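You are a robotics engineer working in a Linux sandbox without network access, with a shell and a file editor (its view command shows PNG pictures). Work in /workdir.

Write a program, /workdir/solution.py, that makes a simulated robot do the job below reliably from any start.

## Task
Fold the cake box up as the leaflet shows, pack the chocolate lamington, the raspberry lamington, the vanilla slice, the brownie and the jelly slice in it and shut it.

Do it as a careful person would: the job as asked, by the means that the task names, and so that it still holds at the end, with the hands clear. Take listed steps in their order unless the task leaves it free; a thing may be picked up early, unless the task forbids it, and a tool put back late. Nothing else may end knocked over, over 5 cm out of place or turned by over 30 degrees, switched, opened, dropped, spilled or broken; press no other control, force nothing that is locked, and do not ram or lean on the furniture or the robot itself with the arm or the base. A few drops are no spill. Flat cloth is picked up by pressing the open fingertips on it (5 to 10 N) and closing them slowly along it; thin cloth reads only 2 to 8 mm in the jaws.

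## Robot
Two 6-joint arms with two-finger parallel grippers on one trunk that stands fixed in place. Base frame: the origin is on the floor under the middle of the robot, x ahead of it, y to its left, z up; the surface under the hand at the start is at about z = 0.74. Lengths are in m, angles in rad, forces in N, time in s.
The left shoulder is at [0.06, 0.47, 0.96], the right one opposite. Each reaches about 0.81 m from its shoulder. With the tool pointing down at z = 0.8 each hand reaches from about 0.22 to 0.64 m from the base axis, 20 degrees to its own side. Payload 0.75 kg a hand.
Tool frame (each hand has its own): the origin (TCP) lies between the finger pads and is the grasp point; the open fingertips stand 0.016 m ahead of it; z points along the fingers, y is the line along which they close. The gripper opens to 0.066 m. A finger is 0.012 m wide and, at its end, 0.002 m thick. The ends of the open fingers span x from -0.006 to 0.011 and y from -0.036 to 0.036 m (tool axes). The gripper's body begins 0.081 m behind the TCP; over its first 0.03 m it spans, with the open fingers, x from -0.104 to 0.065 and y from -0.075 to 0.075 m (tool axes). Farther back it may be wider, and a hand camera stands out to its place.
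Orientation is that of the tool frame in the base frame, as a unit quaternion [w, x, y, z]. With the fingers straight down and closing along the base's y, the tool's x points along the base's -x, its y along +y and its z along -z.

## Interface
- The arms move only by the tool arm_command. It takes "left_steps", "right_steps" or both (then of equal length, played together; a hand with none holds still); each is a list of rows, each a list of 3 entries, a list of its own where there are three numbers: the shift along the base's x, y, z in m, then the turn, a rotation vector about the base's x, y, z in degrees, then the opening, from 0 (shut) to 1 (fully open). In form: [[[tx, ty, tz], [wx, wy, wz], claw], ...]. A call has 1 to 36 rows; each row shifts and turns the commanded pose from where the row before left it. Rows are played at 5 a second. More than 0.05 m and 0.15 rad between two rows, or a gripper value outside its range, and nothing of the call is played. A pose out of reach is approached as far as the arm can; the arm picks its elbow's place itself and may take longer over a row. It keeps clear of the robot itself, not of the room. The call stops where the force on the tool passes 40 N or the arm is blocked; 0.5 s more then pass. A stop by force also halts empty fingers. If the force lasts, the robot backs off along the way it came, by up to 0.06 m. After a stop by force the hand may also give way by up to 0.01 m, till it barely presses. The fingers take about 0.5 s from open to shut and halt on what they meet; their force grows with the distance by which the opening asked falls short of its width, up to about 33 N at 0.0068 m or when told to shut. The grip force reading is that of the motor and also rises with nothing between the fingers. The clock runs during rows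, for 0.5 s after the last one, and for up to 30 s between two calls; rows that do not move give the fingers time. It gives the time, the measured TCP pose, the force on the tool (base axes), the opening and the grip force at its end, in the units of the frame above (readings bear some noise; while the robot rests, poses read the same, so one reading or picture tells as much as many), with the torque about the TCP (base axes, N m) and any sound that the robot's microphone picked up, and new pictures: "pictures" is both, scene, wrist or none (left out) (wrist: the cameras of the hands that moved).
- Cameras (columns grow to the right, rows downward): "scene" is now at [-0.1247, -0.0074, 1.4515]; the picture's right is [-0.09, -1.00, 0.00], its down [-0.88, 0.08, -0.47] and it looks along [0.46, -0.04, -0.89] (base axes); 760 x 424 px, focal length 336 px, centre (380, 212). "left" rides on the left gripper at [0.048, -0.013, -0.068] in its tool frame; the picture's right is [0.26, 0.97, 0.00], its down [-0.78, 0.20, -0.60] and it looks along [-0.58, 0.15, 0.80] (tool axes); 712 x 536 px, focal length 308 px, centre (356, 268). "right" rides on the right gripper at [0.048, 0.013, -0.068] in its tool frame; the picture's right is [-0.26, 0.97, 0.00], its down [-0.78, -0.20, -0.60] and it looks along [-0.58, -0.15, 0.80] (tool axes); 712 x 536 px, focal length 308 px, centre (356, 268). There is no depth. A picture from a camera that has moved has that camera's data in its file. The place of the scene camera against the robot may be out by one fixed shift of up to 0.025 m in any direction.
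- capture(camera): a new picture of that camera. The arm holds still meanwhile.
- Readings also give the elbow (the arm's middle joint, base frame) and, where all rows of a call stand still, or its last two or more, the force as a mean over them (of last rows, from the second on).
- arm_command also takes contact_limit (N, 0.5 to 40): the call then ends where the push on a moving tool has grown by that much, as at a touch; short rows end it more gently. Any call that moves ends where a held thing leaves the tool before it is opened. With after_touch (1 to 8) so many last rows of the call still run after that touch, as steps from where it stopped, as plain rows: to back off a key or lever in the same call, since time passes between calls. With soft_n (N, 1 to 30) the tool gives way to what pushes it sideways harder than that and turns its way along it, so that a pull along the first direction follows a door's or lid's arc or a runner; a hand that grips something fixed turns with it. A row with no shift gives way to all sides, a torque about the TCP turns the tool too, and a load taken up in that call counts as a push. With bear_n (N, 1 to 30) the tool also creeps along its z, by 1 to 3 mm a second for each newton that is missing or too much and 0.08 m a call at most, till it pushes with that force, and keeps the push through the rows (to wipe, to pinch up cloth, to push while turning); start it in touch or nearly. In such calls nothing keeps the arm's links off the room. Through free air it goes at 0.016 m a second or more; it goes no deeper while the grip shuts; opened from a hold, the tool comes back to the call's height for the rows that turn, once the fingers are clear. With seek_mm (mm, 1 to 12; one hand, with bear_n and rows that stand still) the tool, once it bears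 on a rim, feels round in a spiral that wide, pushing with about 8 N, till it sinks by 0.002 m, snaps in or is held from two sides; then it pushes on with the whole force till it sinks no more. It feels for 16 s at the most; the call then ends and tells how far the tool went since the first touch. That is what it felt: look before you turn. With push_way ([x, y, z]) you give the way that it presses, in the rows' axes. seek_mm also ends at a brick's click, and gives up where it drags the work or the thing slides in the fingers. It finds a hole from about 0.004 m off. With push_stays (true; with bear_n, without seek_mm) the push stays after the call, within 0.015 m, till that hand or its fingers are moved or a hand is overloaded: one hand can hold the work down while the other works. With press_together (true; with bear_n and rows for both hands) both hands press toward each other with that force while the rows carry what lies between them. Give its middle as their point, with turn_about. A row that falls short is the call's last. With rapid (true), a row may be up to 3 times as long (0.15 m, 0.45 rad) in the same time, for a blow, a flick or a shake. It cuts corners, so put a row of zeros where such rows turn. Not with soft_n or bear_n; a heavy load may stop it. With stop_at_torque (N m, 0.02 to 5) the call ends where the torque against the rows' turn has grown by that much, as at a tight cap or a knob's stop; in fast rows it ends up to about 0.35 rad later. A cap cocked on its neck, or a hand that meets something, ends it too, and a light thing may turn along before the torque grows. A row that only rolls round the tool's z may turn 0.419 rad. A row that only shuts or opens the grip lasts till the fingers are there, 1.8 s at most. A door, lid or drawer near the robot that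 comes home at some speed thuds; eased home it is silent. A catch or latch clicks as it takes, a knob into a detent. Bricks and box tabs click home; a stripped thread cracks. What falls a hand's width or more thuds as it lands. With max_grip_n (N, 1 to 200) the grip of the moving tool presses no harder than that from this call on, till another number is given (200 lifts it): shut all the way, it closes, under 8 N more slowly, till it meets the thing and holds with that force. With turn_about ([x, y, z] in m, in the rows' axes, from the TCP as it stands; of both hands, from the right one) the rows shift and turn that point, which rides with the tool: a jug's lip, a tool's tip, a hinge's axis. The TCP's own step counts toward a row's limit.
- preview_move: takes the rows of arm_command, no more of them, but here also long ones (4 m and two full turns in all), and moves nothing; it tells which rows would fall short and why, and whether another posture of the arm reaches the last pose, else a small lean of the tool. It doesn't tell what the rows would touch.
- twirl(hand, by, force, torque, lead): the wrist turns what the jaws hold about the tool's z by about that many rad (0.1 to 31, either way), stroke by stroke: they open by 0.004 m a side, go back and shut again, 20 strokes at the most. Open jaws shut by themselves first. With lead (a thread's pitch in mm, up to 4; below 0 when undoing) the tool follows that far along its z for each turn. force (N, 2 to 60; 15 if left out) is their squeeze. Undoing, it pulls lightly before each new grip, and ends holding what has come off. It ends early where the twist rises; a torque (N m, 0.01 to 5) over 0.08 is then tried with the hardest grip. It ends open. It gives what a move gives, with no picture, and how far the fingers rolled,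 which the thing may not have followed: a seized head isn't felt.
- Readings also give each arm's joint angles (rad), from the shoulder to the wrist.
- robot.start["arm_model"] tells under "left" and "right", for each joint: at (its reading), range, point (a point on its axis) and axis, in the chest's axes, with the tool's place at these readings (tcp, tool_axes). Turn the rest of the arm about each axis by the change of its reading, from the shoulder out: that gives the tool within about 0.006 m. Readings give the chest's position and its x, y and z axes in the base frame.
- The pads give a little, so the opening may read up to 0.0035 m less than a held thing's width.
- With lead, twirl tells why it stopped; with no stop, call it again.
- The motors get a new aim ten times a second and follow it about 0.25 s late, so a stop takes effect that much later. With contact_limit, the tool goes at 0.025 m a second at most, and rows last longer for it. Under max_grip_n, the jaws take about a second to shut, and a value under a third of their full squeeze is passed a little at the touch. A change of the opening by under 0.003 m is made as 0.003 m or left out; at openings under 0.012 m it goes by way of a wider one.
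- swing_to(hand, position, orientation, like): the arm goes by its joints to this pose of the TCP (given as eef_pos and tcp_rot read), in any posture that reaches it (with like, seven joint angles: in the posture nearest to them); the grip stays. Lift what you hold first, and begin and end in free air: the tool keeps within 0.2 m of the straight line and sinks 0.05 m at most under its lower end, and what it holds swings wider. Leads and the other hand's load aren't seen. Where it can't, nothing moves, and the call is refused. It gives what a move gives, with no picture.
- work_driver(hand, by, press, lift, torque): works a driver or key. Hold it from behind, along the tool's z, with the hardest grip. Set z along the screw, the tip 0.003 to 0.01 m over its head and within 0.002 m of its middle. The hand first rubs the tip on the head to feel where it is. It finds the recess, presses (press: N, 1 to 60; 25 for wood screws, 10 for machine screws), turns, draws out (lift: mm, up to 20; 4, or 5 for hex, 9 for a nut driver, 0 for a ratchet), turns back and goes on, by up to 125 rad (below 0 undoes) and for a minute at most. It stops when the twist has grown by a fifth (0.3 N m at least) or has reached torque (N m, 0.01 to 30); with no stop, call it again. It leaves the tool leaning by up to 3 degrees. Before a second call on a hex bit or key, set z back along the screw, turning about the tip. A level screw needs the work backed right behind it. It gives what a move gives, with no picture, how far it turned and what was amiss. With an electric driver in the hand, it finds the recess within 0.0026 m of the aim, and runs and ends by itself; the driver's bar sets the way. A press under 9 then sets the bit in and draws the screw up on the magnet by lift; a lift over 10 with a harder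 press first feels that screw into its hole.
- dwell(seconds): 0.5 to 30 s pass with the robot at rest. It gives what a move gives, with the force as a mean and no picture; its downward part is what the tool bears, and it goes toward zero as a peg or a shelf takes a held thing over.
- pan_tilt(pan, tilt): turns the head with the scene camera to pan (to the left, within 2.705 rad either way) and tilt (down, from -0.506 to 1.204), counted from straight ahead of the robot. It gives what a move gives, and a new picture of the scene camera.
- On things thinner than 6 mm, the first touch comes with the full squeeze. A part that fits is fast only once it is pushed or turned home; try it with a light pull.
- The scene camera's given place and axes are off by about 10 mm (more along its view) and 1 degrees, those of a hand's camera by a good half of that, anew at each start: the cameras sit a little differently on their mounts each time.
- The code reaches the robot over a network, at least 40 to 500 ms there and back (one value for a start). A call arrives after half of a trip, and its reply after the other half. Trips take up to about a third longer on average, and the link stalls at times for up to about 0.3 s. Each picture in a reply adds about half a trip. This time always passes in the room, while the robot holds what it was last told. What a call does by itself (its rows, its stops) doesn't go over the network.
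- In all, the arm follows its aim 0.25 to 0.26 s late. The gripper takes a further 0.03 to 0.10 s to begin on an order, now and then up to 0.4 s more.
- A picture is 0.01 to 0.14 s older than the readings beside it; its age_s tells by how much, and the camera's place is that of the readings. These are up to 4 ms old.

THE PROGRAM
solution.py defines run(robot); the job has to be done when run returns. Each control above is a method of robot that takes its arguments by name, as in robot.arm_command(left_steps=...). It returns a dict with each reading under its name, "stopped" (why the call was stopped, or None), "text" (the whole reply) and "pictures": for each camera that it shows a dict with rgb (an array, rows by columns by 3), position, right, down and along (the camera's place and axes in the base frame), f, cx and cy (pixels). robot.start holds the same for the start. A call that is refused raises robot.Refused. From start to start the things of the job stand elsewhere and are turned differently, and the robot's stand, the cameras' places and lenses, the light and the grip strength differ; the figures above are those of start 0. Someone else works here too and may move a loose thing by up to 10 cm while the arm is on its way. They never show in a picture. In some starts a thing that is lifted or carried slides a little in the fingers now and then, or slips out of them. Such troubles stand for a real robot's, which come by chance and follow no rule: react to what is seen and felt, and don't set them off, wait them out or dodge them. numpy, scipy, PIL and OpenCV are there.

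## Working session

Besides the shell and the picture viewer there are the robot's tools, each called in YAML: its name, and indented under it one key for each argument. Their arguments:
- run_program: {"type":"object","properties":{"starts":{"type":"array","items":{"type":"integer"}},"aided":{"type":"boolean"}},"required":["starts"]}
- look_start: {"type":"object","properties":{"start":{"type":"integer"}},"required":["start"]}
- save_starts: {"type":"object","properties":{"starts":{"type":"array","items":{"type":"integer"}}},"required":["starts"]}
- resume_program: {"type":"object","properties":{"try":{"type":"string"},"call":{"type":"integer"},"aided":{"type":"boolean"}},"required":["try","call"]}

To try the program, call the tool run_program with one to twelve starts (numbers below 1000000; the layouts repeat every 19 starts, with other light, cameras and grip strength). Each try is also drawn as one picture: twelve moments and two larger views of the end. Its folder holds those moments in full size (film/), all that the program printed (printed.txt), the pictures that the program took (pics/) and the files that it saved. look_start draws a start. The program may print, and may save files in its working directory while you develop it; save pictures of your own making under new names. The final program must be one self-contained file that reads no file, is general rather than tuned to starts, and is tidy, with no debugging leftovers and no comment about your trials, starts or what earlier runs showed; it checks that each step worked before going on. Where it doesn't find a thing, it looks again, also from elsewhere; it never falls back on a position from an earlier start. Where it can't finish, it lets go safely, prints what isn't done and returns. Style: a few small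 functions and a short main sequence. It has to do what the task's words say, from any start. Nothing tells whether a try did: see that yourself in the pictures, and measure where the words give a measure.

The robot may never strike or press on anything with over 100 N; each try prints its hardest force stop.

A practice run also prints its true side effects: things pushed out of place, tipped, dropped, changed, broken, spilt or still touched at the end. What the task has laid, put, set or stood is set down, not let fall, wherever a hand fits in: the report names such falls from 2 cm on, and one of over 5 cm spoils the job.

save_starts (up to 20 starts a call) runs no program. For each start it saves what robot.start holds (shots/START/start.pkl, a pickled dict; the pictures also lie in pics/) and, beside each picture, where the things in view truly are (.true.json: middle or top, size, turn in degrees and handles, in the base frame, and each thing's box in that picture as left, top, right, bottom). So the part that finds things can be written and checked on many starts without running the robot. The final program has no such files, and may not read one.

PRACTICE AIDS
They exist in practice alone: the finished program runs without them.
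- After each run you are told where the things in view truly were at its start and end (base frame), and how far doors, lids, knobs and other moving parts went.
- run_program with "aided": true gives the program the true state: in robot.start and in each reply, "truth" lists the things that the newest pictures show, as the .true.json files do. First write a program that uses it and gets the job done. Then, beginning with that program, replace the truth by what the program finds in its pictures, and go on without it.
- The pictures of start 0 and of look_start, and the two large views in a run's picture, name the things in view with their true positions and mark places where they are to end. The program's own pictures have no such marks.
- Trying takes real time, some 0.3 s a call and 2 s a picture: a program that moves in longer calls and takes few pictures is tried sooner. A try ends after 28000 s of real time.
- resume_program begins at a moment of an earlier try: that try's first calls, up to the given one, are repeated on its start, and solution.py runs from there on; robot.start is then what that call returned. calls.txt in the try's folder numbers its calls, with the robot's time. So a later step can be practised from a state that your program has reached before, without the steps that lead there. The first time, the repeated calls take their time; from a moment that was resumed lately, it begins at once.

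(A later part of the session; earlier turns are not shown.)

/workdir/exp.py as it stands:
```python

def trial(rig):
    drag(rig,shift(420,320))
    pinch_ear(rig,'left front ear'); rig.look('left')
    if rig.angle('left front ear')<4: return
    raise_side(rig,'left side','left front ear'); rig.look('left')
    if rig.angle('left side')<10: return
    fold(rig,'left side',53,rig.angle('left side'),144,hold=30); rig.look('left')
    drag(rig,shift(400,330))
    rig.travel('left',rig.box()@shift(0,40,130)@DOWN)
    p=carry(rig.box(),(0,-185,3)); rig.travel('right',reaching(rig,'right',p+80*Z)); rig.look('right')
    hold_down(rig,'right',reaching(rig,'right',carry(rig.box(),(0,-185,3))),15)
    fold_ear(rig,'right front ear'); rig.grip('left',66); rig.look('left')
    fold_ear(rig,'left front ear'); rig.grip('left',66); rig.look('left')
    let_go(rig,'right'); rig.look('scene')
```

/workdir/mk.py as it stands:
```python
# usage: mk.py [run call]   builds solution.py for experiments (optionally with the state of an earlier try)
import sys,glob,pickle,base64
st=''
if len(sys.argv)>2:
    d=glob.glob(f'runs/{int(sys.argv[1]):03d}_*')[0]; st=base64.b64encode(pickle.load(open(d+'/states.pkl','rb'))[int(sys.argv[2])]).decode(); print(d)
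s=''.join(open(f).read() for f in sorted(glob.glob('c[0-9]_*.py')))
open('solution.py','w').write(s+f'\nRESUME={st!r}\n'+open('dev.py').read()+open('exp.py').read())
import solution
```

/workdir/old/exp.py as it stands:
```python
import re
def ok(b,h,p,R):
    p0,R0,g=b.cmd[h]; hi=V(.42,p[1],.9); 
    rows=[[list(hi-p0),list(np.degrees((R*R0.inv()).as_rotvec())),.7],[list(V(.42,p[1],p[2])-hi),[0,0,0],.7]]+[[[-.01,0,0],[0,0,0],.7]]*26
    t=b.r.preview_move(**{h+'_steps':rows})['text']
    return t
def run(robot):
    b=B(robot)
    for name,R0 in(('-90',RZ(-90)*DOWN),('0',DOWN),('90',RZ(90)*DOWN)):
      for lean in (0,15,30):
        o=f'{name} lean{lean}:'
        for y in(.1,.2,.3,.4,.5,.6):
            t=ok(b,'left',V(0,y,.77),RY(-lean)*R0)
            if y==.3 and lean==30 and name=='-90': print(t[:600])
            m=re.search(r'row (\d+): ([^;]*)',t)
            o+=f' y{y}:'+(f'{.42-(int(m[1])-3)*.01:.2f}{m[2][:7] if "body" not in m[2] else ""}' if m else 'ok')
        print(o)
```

```bash
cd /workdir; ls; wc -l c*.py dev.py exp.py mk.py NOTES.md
```

```text
NOTES.md
a.png
c1_geo.py
c2_pic.py
c3_rig.py
c4_fold.py
c5_front.py
dev.py
exp.py
kin.py
last.sh
maps.py
mk.py
mk.sh
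mont.py
old
ortho.py
pics
pinch.py
runs
shots
solution.py
start0
t1.py
t2.py
t3.py
t4.py
t5.py
vis.py
xlib.py
xlib2.py
  143 c1_geo.py
  117 c2_pic.py
  294 c3_rig.py
  171 c4_fold.py
   45 c5_front.py
  105 dev.py
   15 exp.py
    8 mk.py
   33 NOTES.md
  931 total
```

```bash
cd /workdir; cat c1_geo.py c2_pic.py c3_rig.py
```

```text
"""Folds the cake box, packs the five cakes and shuts the lid.

Lengths are in mm and angles in degrees. World: the robot's base axes, with z = 0 on the table.
Box frame: origin under the middle of the base, x toward the right side, y toward the lid.
"""
import cv2
import numpy as np
from scipy.ndimage import map_coordinates
from scipy.optimize import least_squares
from scipy.spatial.transform import Rotation

TABLE_Z = 0.74
X, Y, Z = np.eye(3)


class Failed(Exception):
    """A step that did not work, even when tried again."""


# ---------------------------------------------------------------- geometry

def pose(R=np.eye(3), p=(0, 0, 0)):
    T = np.eye(4)
    T[:3, :3], T[:3, 3] = R, p
    return T


def shift(x=0., y=0., z=0.):
    return pose(p=(x, y, z))


def turn(axis, degrees=1., about=(0, 0, 0)):
    R = Rotation.from_rotvec(np.radians(degrees) * np.asarray(axis, float)).as_matrix()
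    return pose(R, about - R @ about)


def carry(T, points):
    return np.asarray(points, float) @ T[:3, :3].T + T[:3, 3]


def gap(A, B):
    """Shift and turn (rotation vector) that lead from pose A to pose B."""
    return np.r_[B[:3, 3] - A[:3, 3], Rotation.from_matrix(B[:3, :3] @ A[:3, :3].T).as_rotvec(degrees=True)]


def nudge(T, d):
    """Pose T shifted by d[:3] and turned by d[3:] about its own origin."""
    return shift(*d[:3]) @ turn(d[3:], about=T[:3, 3]) @ T


def sin(degrees):
    return np.sin(np.radians(degrees))


def cos(degrees):
    return np.cos(np.radians(degrees))


def heading(v):
    return np.degrees(np.arctan2(v[1], v[0]))


inv, norm = np.linalg.inv, np.linalg.norm
DOWN = turn(Y, 180)
TIPS = shift(4, 0, 16)      # from the TCP to the point between the fingertips


# ---------------------------------------------------------------- the card blank

def rectangle(x0, x1, y0, y1):
    return [(x0, y0), (x1, y0), (x1, y1), (x0, y1)]


def mirrored(outline, sx=-1, sy=1):
    return [(sx * x, sy * y) for x, y in outline][::sx * sy]


SIDE = rectangle(91.5, 144.5, -93, 93)
EAR = [(94, -93), (94, -152), (131, -152), (143, -134), (143, -93)]
WING = [(87, 153), (97, 157), (108, 166), (119, 182), (129, 204), (129, 310), (87, 327)]
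INNER = [(32, -205.7), (34, -208.7), (66, -208.7), (68, -205.7), (86.5, -205.7), (88.5, -156.5)]
# panel: (parent, a point of its crease, the way it sticks out, outline), all as the blank lies flat
PANELS = {
    'base': (None, (0, 0), 0, rectangle(-91.5, 91.5, -96.5, 96.5)),
    'right side': ('base', (91.5, 0), 0, SIDE),
    'left side': ('base', (-91.5, 0), 180, mirrored(SIDE)),
    'right front ear': ('right side', (118.5, -93), -90, EAR),
    'left front ear': ('left side', (-118.5, -93), -90, mirrored(EAR)),
    'right back ear': ('right side', (118.5, 93), 90, mirrored(EAR, 1, -1)),
    'left back ear': ('left side', (-118.5, 93), 90, mirrored(EAR, -1, -1)),
    'front wall': ('base', (0, -96.5), -90, rectangle(-91.5, 91.5, -149.5, -96.5)),
    'wall top': ('front wall', (0, -149.5), -90, rectangle(-88.5, 88.5, -156.5, -149.5)),
    'inner wall': ('wall top', (0, -156.5), -90, INNER + mirrored(INNER)),
    'back wall': ('base', (0, 96.5), 90, rectangle(-91.5, 91.5, 96.5, 150)),
    'lid': ('back wall', (0, 150), 90, rectangle(-87, 87, 150, 333)),
    'lid flap': ('lid', (0, 333), 90, [(78, 333), (67, 377), (-67, 377), (-78, 333)]),
    'right lid wing': ('lid', (87, 257), 0, WING),
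    'left lid wing': ('lid', (-87, 257), 180, mirrored(WING)),
}
NAMES = list(PANELS)
CREASES = NAMES[1:]


def flat_hinge(name):
    """Frame on a crease of the flat blank: x out along the panel, z up."""
    _, point, way, _ = PANELS[name]
    return shift(*point) @ turn(Z, way)


def panel_frames(box, angles):
    """For each panel, the pose that takes its flat outline (mid-thickness at z = 0) into the world."""
    frames = {'base': box @ shift(z=1.5)}
    for name, angle in zip(CREASES, angles):
        H = flat_hinge(name)
        frames[name] = frames[PANELS[name][0]] @ turn(H[:3, 1], -angle, H[:3, 3])
    return frames


def hangs_on(name, crease):
    return name is not None and (name == crease or hangs_on(PANELS[name][0], crease))


def edge_samples(step=5):
    """Points along the upper and lower edges of all panels: panel number, place, direction."""
    rows = []
    for i, name in enumerate(NAMES):
        P = np.array(PANELS[name][3], float)
        for a, b in zip(P, np.roll(P, -1, 0)):
            n = int(norm(b - a) // step)
            rows += [(i, *(a + (j + .5) / n * (b - a)), z, *(b - a) / norm(b - a), 0)
                     for j in range(n) for z in (-1.5, 1.5)]
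    rows = np.array(rows)
    return rows[:, 0].astype(int), rows[:, 1:4], rows[:, 4:]


EDGE_PANEL, EDGE_POINT, EDGE_WAY = edge_samples()
MOVES_WITH = np.array([[hangs_on(name, crease) for crease in CREASES] for name in NAMES])


def set_after(angle):
    """Where a crease comes to rest after it was bent to this angle."""
    return max(0., .6 * (angle - 15))


# ---------------------------------------------------------------- pictures

class Picture:
    """A camera's picture, with maps of what is table, card and robot."""

    def __init__(self, data):
        self.f, self.centre = data['f'], np.array([data['cx'], data['cy']]) - .5
        axes = Rotation.from_matrix(np.c_[data['right'], data['down'], data['along']]).as_matrix()
        self.given = pose(axes, 1000 * (np.array(data['position']) - TABLE_Z * Z))
        self.rgb = cv2.GaussianBlur(data['rgb'].astype(np.float32), (0, 0), .7) + 1
        self.grey = self.rgb.mean(2)
        self.red, self.warm = (np.log(self.rgb[..., i] / self.rgb[..., i + 1]) for i in (0, 1))
        table = (self.red < -.06) & (self.warm > 0) & (self.grey > 50)
        card = (abs(self.red - .19) < .16) & (abs(self.warm - .33) < .18) & (self.grey > 80)
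        green, brown, self.light = (np.median(image[where]) if where.sum() > 300 else usual for image, where, usual in
                                    ((self.red, table, -.17), (self.red, card, .13), (self.grey, card, 150)))
        dim = self.grey < .42 * self.light
        size = np.ones((5, 5) if self.f > 0 and len(dim) < 500 else (15, 15), np.uint8)
        self.dark = cv2.dilate(cv2.morphologyEx(dim.astype(np.uint8), cv2.MORPH_OPEN, size), np.ones((5, 5))) > 0
        self.card = np.clip(2 * (self.red - green) / (brown - green) - 1, -1, 1)      # 1 card, -1 table, 0 neither
        self.card[(self.card > 0) & (self.warm < .13)] = 0
        self.card[dim] = .7
        self.card[self.dark] = 0

    def project(self, camera, points):
        d = (points - camera[:3, 3]) @ camera[:3, :3]
        return self.centre + self.f * d[..., :2] / np.maximum(d[..., 2:], 1), d[..., 2]

    def on_plane(self, camera, pixels, z=0.):
        rays = np.c_[(np.asarray(pixels) - self.centre) / self.f, np.ones(len(pixels))] @ camera[:3, :3].T
        return camera[:3, 3] + rays * ((z - camera[2, 3]) / rays[:, 2:])

    def fill(self, mask, camera, corners, value=1):
        """Draws a flat polygon, cut off where it passes behind the camera."""
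        depth, kept = (corners - camera[:3, 3]) @ camera[:3, 2] - 15, []
        for i in range(len(corners)):
            if (depth[i - 1] > 0) != (depth[i] > 0):
                kept.append(corners[i] + (corners[i - 1] - corners[i]) * depth[i] / (depth[i] - depth[i - 1]))
            if depth[i] > 0:
                kept.append(corners[i])
        if kept:
            cv2.fillPoly(mask, [np.round(16 * self.project(camera, np.array(kept))[0]).astype(np.int32)], value, shift=4)

    def silhouette(self, camera, frames):
        mask = np.zeros(self.grey.shape, np.uint8)
        for name, T in frames.items():
            outline = np.array(PANELS[name][3], float)
            for z in (-1.5, 0, 1.5):
                self.fill(mask, camera, carry(T, np.c_[outline, np.full(len(outline), z)]))
        return mask

    def outline_points(self, camera, frames):
        """The model's edge points on its silhouette: panel, place, pixel and outward normal in the picture."""
        T = np.array([frames[name] for name in NAMES])[EDGE_PANEL]
        P = np.einsum('nij,nj->ni', T[:, :3, :3], EDGE_POINT) + T[:, :3, 3]
        uv, depth = self.project(camera, P)
        along = self.project(camera, P + .5 * np.einsum('nij,nj->ni', T[:, :3, :3], EDGE_WAY))[0] - uv
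        n = along[:, ::-1] * [1, -1] / (norm(along, axis=1)[:, None] + 1e-9)
        mask = self.silhouette(camera, frames)
        ahead, behind = (sample(mask, uv + k * n, 0) for k in (1.2, -1.2))
        n[ahead > behind] *= -1
        keep = ((ahead != behind) & (depth > 20) & (sample(mask, uv + 4 * n, 0) == 0)
                & (uv > 3).all(1) & (uv < np.array(mask.shape[::-1]) - 4).all(1))
        return EDGE_PANEL[keep], P[keep], uv[keep], n[keep]

    def find_edges(self, uv, n, reach):
        """How far along n the card really ends, and whether such an edge shows at all."""
        w = max(3, reach // 4)
        s = np.arange(-reach - w, reach + w + 1)
        sums = np.c_[np.zeros(len(uv)), np.cumsum(sample(self.card, uv[:, None] + s[:, None] * n[:, None]), 1)]
        i = np.arange(w, len(s) - w)
        inside, outside = (sums[:, i] - sums[:, i - w]) / w, (sums[:, i + 1] - sums[:, i + 1 + w]) / w
        clear = np.minimum(inside, outside) > .4
        best = (np.where(clear, inside + outside, -2) - .2 * abs(s[i]) / reach).argmax(1)
        r, k = np.arange(len(uv)), i[best]
        return s[k] + (sums[r, k + 3] - sums[r, k - 2]) / 2, clear[r, best]


def sample(image, pixels, order=1):
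    return map_coordinates(image, [pixels[..., 1], pixels[..., 0]], order=order, mode='nearest')


def finger_edges(width):
    """Points on the fingers' outlines (frame between the fingertips), their direction, and the way into the finger."""
    rows = []
    for s in (1, -1):
        near, far = np.array([4.9, s * width / 2, 0]), np.array([-4.8, s * width / 2, 0])
        outer, up_far, up_near = near + s * 2.45 * Y, np.array([-.352, s * .095, -1]), np.array([.213, s * .4, -1])
        for a, b, inward, n in ((near - 2 * X, far + 2 * X, -Z, 6), (far + 3 * up_far, far + 40 * up_far, X, 10),
                                (outer + 3 * up_near, outer + 22 * up_near, -X, 10)):
            rows += [(a + u * (b - a), (b - a) / norm(b - a), inward) for u in np.linspace(0, 1, n)]
    return [np.array(column) for column in zip(*rows)]


def camera_mount(picture, given, width):
    """The hand camera's pose against the fingertips, from how the open fingers show in its picture."""
    P, way, inward = finger_edges(width)

    def outline(camera, moved=0):
        uv, along, into = (picture.project(camera, P - moved + .1 * d)[0] for d in (0, way, inward))
        n = (along - uv)[..., ::-1] * [1, -1]
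        return uv, -n / norm(n, axis=-1, keepdims=True) * np.sign(((into - uv) * n).sum(-1, keepdims=True))

    grid = np.stack(np.meshgrid(*[np.arange(-18, 19, 2.)] * 3), -1).reshape(-1, 1, 3)
    uv, n = outline(given, grid)
    soft = cv2.GaussianBlur(np.clip(picture.grey, 60, 100), (0, 0), 3)
    d = np.r_[grid[(sample(soft, uv + 6 * n) - sample(soft, uv - 6 * n)).sum(1).argmax(), 0], 0, 0, 0]
    for reach in (10, 4):
        uv, n = outline(nudge(given, d))
        line = uv[:, None] + np.arange(-reach, reach + .1, .25)[:, None] * n[:, None]
        step = sample(picture.grey, line + n[:, None]) - sample(picture.grey, line - n[:, None])
        edge, seen = line[np.arange(len(uv)), step.argmax(1)], step.max(1) > 15
        d = least_squares(lambda d: np.r_[((outline(nudge(given, d))[0] - edge) * n).sum(1) * seen, d[:3] / 12, d[3:] / .5],
                          d, loss='soft_l1').x
    return nudge(given, d)


# ---------------------------------------------------------------- the arms

class Arm:
    """Kinematics of one arm. Its poses are those of the point between the fingertips."""
    JOINTS = [0, 1, 3, 4, 5, 6]

    def __init__(self, start, hand):
        model, chest = start['arm_model'][hand], 1000 * (np.array(start['chest position']) - TABLE_Z * Z)
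        self.at, self.range = (np.degrees(model[key])[self.JOINTS] for key in ('at', 'range'))
        self.points = 1000 * np.array(model['point'])[self.JOINTS] + chest
        self.axes = np.array(model['axis'])[self.JOINTS]
        self.axes /= norm(self.axes, axis=1)[:, None]
        tool = Rotation.from_matrix(np.transpose(model['tool_axes'])).as_matrix()
        self.home = pose(tool, 1000 * np.array(model['tcp']) + chest) @ TIPS
        self.shoulder = self.points[1]

    def forward(self, q):
        """The pose at these joint angles, and how it shifts and turns with each degree of each joint."""
        T, axes, points = np.eye(4), [], []
        for axis, point, angle in zip(self.axes, self.points, q - self.at):
            axes.append(T[:3, :3] @ axis)
            points.append(carry(T, point))
            T = T @ turn(axis, angle, point)
        T = T @ self.home
        return T, np.c_[np.radians(np.cross(axes, T[:3, 3] - np.array(points))), axes].T

    def inverse(self, goal, q):
        """Joint angles near q for this pose; where it is out of reach, for one close to it."""
        weight = np.array([1, 1, 1, 1.5, 1.5, 1.5])
        for _ in range(40):
            T, J = self.forward(q)
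            J, e = J * weight[:, None], gap(T, goal) * weight
            step = np.linalg.solve(J.T @ J + (.002 + 1e-3 * e @ e) * np.eye(6), J.T @ e)
            q = q + step / max(1, abs(step).max() / 20)
            if abs(step).max() < .005:
                break
        return q

    def posture(self, goal):
        """The elbow-up joint angles for a pose, with the wrist rolled as little as may be."""
        way = heading(goal[:3, 3] - self.shoulder)
        roll = (heading(-goal[:3, 0] + goal[:3, 2] * goal[2, 0] / (goal[2, 2] - 1)) - way + 180) % 360 - 180
        return self.inverse(goal, np.array([-way, -10, 100, 0, 75, roll]))


# ---------------------------------------------------------------- what is known, and how it is kept up to date

# Places in the state: each arm's joint offsets and what is left of its error where it now is,
# the error of the scene camera, the box's pose (x, y, z, roll, pitch, yaw) and its crease angles.
OFFSET = {'left': slice(0, 6), 'right': slice(6, 12)}
LOCAL = {'left': slice(12, 18), 'right': slice(18, 24), 'scene': slice(24, 30)}
BOX, ANGLES, STATE = slice(30, 36), slice(36, 50), 50
FINENESS = 1 / np.array([.1, .1, .1, .08, .08, .08])
LOCAL_SPREAD = np.array([2, 2, 2.5, .5, .5, .5])


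class Rig:
    """The robot together with a Kalman filter over its own errors and the state of the box."""

    def __init__(self, robot):
        self.robot, self.now, self.solved = robot, dict(robot.start), {}
        self.arms = {hand: Arm(robot.start, hand) for hand in OFFSET}
        self.x = np.zeros(STATE)
        self.P = np.diag(np.r_[[2.5] * 12, LOCAL_SPREAD, LOCAL_SPREAD, [15] * 3, [1.2] * 3, [.05] * 20] ** 2)
        self.aim = {hand: self.reading(hand) for hand in OFFSET}        # where the motors were told to go
        self.trim = {hand: np.zeros(6) for hand in OFFSET}              # what the aim needs on top to get there
        self.going = {hand: np.zeros(6) for hand in OFFSET}             # which way each joint last moved
        self.jaws = {hand: 66. for hand in OFFSET}
        self.mount = {}

    # readings

    def joints(self, hand):
        """The joint angles, steadied by the finer reading of the tool's pose."""
        key = (*self.now[hand + '_eef_pos'], *self.now[hand + '_tcp_rot'])
        if key not in self.solved:
            rough = np.degrees(self.now[hand + '_joint angles'])[Arm.JOINTS]
            T, J = self.arms[hand].forward(rough)
            J, e = J * FINENESS[:, None], gap(T, self.reading(hand)) * FINENESS
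            self.solved[key] = rough + np.linalg.solve(J.T @ J + 150 * np.eye(6), J.T @ e)
        return self.solved[key]

    def reading(self, hand):
        R = Rotation.from_quat(np.roll(self.now[hand + '_tcp_rot'], -1)).as_matrix()
        return pose(R, 1000 * (np.array(self.now[hand + '_eef_pos']) - TABLE_Z * Z)) @ TIPS

    def tool(self, hand, x=None):
        x = self.x if x is None else x
        return nudge(self.arms[hand].forward(self.joints(hand) + x[OFFSET[hand]])[0], x[LOCAL[hand]])

    def width(self, hand):
        return 1000 * self.now[hand + '_width']

    def squeeze(self, hand):
        return self.now[hand + '_grasp_force']

    def force(self, hand):
        return np.array(self.now[hand + '_force'])

    def give(self, hand):
        """About how many mm the arm yields to each newton that it presses down with."""
        return norm((self.tool(hand)[:3, 3] - self.arms[hand].shoulder)[:2]) ** 2 / 4e5

    # the box

    def box(self, x=None):
        p = (self.x if x is None else x)[BOX]
        return shift(*p[:3]) @ turn(Z, p[5]) @ turn(Y, p[4]) @ turn(X, p[3])

    def frames(self, x=None):
        return panel_frames(self.box(x), (self.x if x is None else x)[ANGLES])

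    def hinge(self, name):
        return self.frames()[PANELS[name][0]] @ flat_hinge(name)

    def angle(self, name):
        return self.x[ANGLES][CREASES.index(name)]

    def forget(self, i, value, spread):
        self.P[i, :] = self.P[:, i] = 0
        self.x[i], self.P[i, i] = value, spread ** 2

    def expect(self, name, angle, spread):
        self.forget(ANGLES.start + CREASES.index(name), angle, spread)

    def disturbed(self, mm=8., degrees=3., moved=np.eye(4)):
        """The box has been handled: moved on the table as given, and by about so much more."""
        T = moved @ self.box()
        self.x[BOX][[0, 1, 5]] = T[0, 3], T[1, 3], heading(T[:3, 0])
        self.P[BOX, BOX] += np.diag([mm, mm, 0, 0, 0, degrees]) ** 2

    # looking

    def capture(self, camera):
        reply = self.robot.capture(camera=camera)
        self.now.update(reply)
        picture = Picture(reply['pictures'][camera])
        picture.name = camera
        if camera != 'scene' and camera not in self.mount:
            self.mount[camera] = camera_mount(picture, inv(self.reading(camera)) @ picture.given, self.width(camera))
        return picture

    def camera(self, picture, x=None):
        x = self.x if x is None else x
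        if picture.name == 'scene':
            return nudge(picture.given, x[LOCAL['scene']])
        return self.tool(picture.name, x) @ self.mount[picture.name]

    def sensitivity(self, picture, x, panels, P, n):
        """How many pixels each model point moves along n for a unit of each state."""
        camera, frames, name = self.camera(picture, x), self.frames(x), picture.name
        d = (P - camera[:3, 3]) @ camera[:3, :3]
        G = picture.f / d[:, 2:] * np.c_[n, -(n * d[:, :2]).sum(1) / d[:, 2]] @ camera[:3, :3].T

        def rigid(centre):
            return np.c_[G, np.radians(np.cross(P - centre, G))]

        J = np.zeros((len(P), STATE))
        J[:, LOCAL[name]] = -rigid((camera if name == 'scene' else self.tool(name, x))[:3, 3])
        if name != 'scene':
            J[:, OFFSET[name]] = J[:, LOCAL[name]] @ self.arms[name].forward(self.joints(name))[1]
        J[:, BOX] = rigid(x[BOX][:3])
        J[:, BOX][:, 3:] = J[:, BOX][:, 3:] @ turn(Z, x[BOX][5])[:3, :3]
        for i, crease in enumerate(CREASES):
            H = frames[crease] @ flat_hinge(crease)
            J[:, ANGLES.start + i] = -rigid(H[:3, 3])[:, 3:] @ H[:3, 1] * MOVES_WITH[panels, i]
        return J

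    def fit(self, picture, x, reaches=(40, 25, 25, 15, 10, 6, 4, 4)):
        """Fits the model's outline to the picture, beginning at state x. Gives state, covariance and a score."""
        prior = inv(self.P)
        information = prior
        for reach in reaches:
            panels, P, uv, n = picture.outline_points(self.camera(picture, x), self.frames(x))
            offset, seen = picture.find_edges(uv, n, reach)
            J, offset = self.sensitivity(picture, x, panels[seen], P[seen], n[seen]), offset[seen]
            step, spread = np.zeros(STATE), max(1, reach / 6)
            for _ in range(6):
                weight = .15 / (spread ** 2 + (offset - J @ step) ** 2)
                information = prior + J.T @ (J * weight[:, None])
                step = np.linalg.solve(information, J.T @ (weight * offset) - prior @ (x - self.x))
            x = x + step
        return x, inv(information), self.agreement(picture, x)

    def agreement(self, picture, x):
        """Share of the picture's card and table near the model's outline that is as the model has it."""
        mask = picture.silhouette(self.camera(picture, x), self.frames(x))
        near = cv2.dilate(mask, np.ones((25, 25))) > 0
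        band = near & (cv2.erode(mask, np.ones((25, 25))) == 0)
        wrong = np.maximum(0, picture.card * (1 - 2. * mask))[near].sum()
        return 1 - wrong / (abs(picture.card[band]).sum() + 1)

    def look(self, camera):
        picture = self.capture(camera)
        self.disturbed(1, .3)
        self.x, self.P, self.score = self.fit(picture, self.x)
        return picture

    # moving

    def motors(self, hand, goal, q):
        """The angles near q that the motors must read for the fingertips to be at goal."""
        offset = self.x[OFFSET[hand]]
        return self.arms[hand].inverse(nudge(goal, -self.x[LOCAL[hand]]), q + offset) - offset

    def lead(self, hand, angles):
        """Poses to aim at for these joint angles: each joint trails its aim by its friction."""
        arm, last, poses = self.arms[hand], self.joints(hand), []
        for q in angles:
            reach = norm((arm.forward(q)[0][:3, 3] - arm.shoulder)[:2])
            self.going[hand], last = np.clip(self.going[hand] + (q - last) / .15, -1, 1), q
            poses.append(arm.forward(q + self.going[hand] * [.1, .33 + reach / 1200, .3, .1, .1, .1])[0])
        return poses

    def rows(self, hand, way, mm, degrees):
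        """Rows for arm_command that lead through (pose as read, opening) waypoints."""
        rows = []
        for T, jaws in way:
            T = nudge(T, self.trim[hand])
            d = gap(self.aim[hand], T)
            n = int(max(norm(d[:3]) / mm, norm(d[3:]) / degrees) - .01) + 1
            for i in range(n):
                step = gap(*(nudge(self.aim[hand], d * j / n) @ inv(TIPS) for j in (i, i + 1)))
                opening = self.jaws[hand] + (jaws - self.jaws[hand]) * (i + 1) / n
                rows.append([list(step[:3] / 1000), list(step[3:]), float(np.clip(opening / 66, 0, 1))])
            self.aim[hand], self.jaws[hand] = T, jaws
        return rows

    def play(self, ways, mm=10., degrees=4., **options):
        """Moves one or both hands through waypoints as read. Tells whether they got through unhindered."""
        rows = {hand: self.rows(hand, way, mm, degrees) for hand, way in ways.items()}
        count, before = max(map(len, rows.values())), {hand: self.joints(hand) for hand in ways}
        for hand in rows:
            rows[hand] += [[[0, 0, 0], [0, 0, 0], rows[hand][-1][2]]] * (count - len(rows[hand]))
        for i in range(0, count, 36):
            self.now.update(self.robot.arm_command(**{h + '_steps': r[i:i + 36] for h, r in rows.items()}, **options))
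            hindered = bool(self.now['stopped']) or 'out of reach' in self.now['text']
            if hindered:
                break
        for hand in ways:
            if hindered:
                self.aim[hand], self.trim[hand] = self.reading(hand), np.zeros(6)
            kept, i = np.exp(-norm(self.joints(hand) - before[hand]) / 60), LOCAL[hand]
            self.x[i] *= kept
            self.P[i, :] *= kept
            self.P[:, i] *= kept
            self.P[i, i] += np.diag((1.02 - kept ** 2) * LOCAL_SPREAD ** 2)
        return not hindered

    def solve(self, hand, poses):
        angles = [self.joints(hand)]
        for goal in poses:
            angles.append(self.motors(hand, goal, angles[-1]))
        return angles[1:]

    def as_read(self, hand, way):
        poses, jaws = zip(*way)
        return list(zip(self.lead(hand, self.solve(hand, poses)), jaws))

    def move(self, hand, *way, **options):
        """Moves a hand through (pose, opening) waypoints."""
        return self.play({hand: self.as_read(hand, way)}, **options)

    def grip(self, hand, jaws, newtons=200):
        self.jaws[hand] = jaws
        self.play({hand: [(nudge(self.aim[hand], -self.trim[hand]), jaws)]}, max_grip_n=newtons)

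    def settle(self, hand, goal, jaws, tolerance=1., tries=3):
        """Goes to a pose in free air and corrects what the soft joints fall short of it."""
        self.move(hand, (goal, jaws), mm=15)
        for _ in range(tries):
            error = gap(self.tool(hand), goal)
            say(error, end='', level=2)
            if norm(error[:3]) < tolerance and norm(error[3:]) < tolerance:
                break
            self.trim[hand] = np.clip(self.trim[hand] + error, -15, 15)
            self.move(hand, (goal, jaws))
        say(gap(self.tool(hand), goal), level=2)
        return norm(gap(self.tool(hand), goal)[:3]) < 5

    def travel(self, hand, goal, jaws=66., height=110.):
        """Goes to a pose by way of a safe height, turning the joints evenly."""
        arm, here = self.arms[hand], self.tool(hand)
        up, over = (shift(z=max(0, height - T[2, 3])) @ T for T in (here, goal))
        q0, q1 = self.motors(hand, up, self.joints(hand)), self.motors(hand, over, arm.posture(over))
        a, b = (arm.forward(q)[0][:3, 3] for q in (q0, q1))
        angles = [q0]
        for u in np.linspace(0, 1, int(abs(q1 - q0).max() // 7) + 2)[1:]:
            q = q0 + u * (q1 - q0)
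            angles.append(arm.inverse(pose(arm.forward(q)[0][:3, :3], a + u * (b - a)), q))
        poses = self.lead(hand, angles + [self.motors(hand, goal, q1)])
        self.trim[hand] *= [.5, .5, 1, .5, .5, .5]
        return self.play({hand: [(T, jaws if i else self.jaws[hand]) for i, T in enumerate(poses)]}, 35, 8, max_grip_n=200)
```

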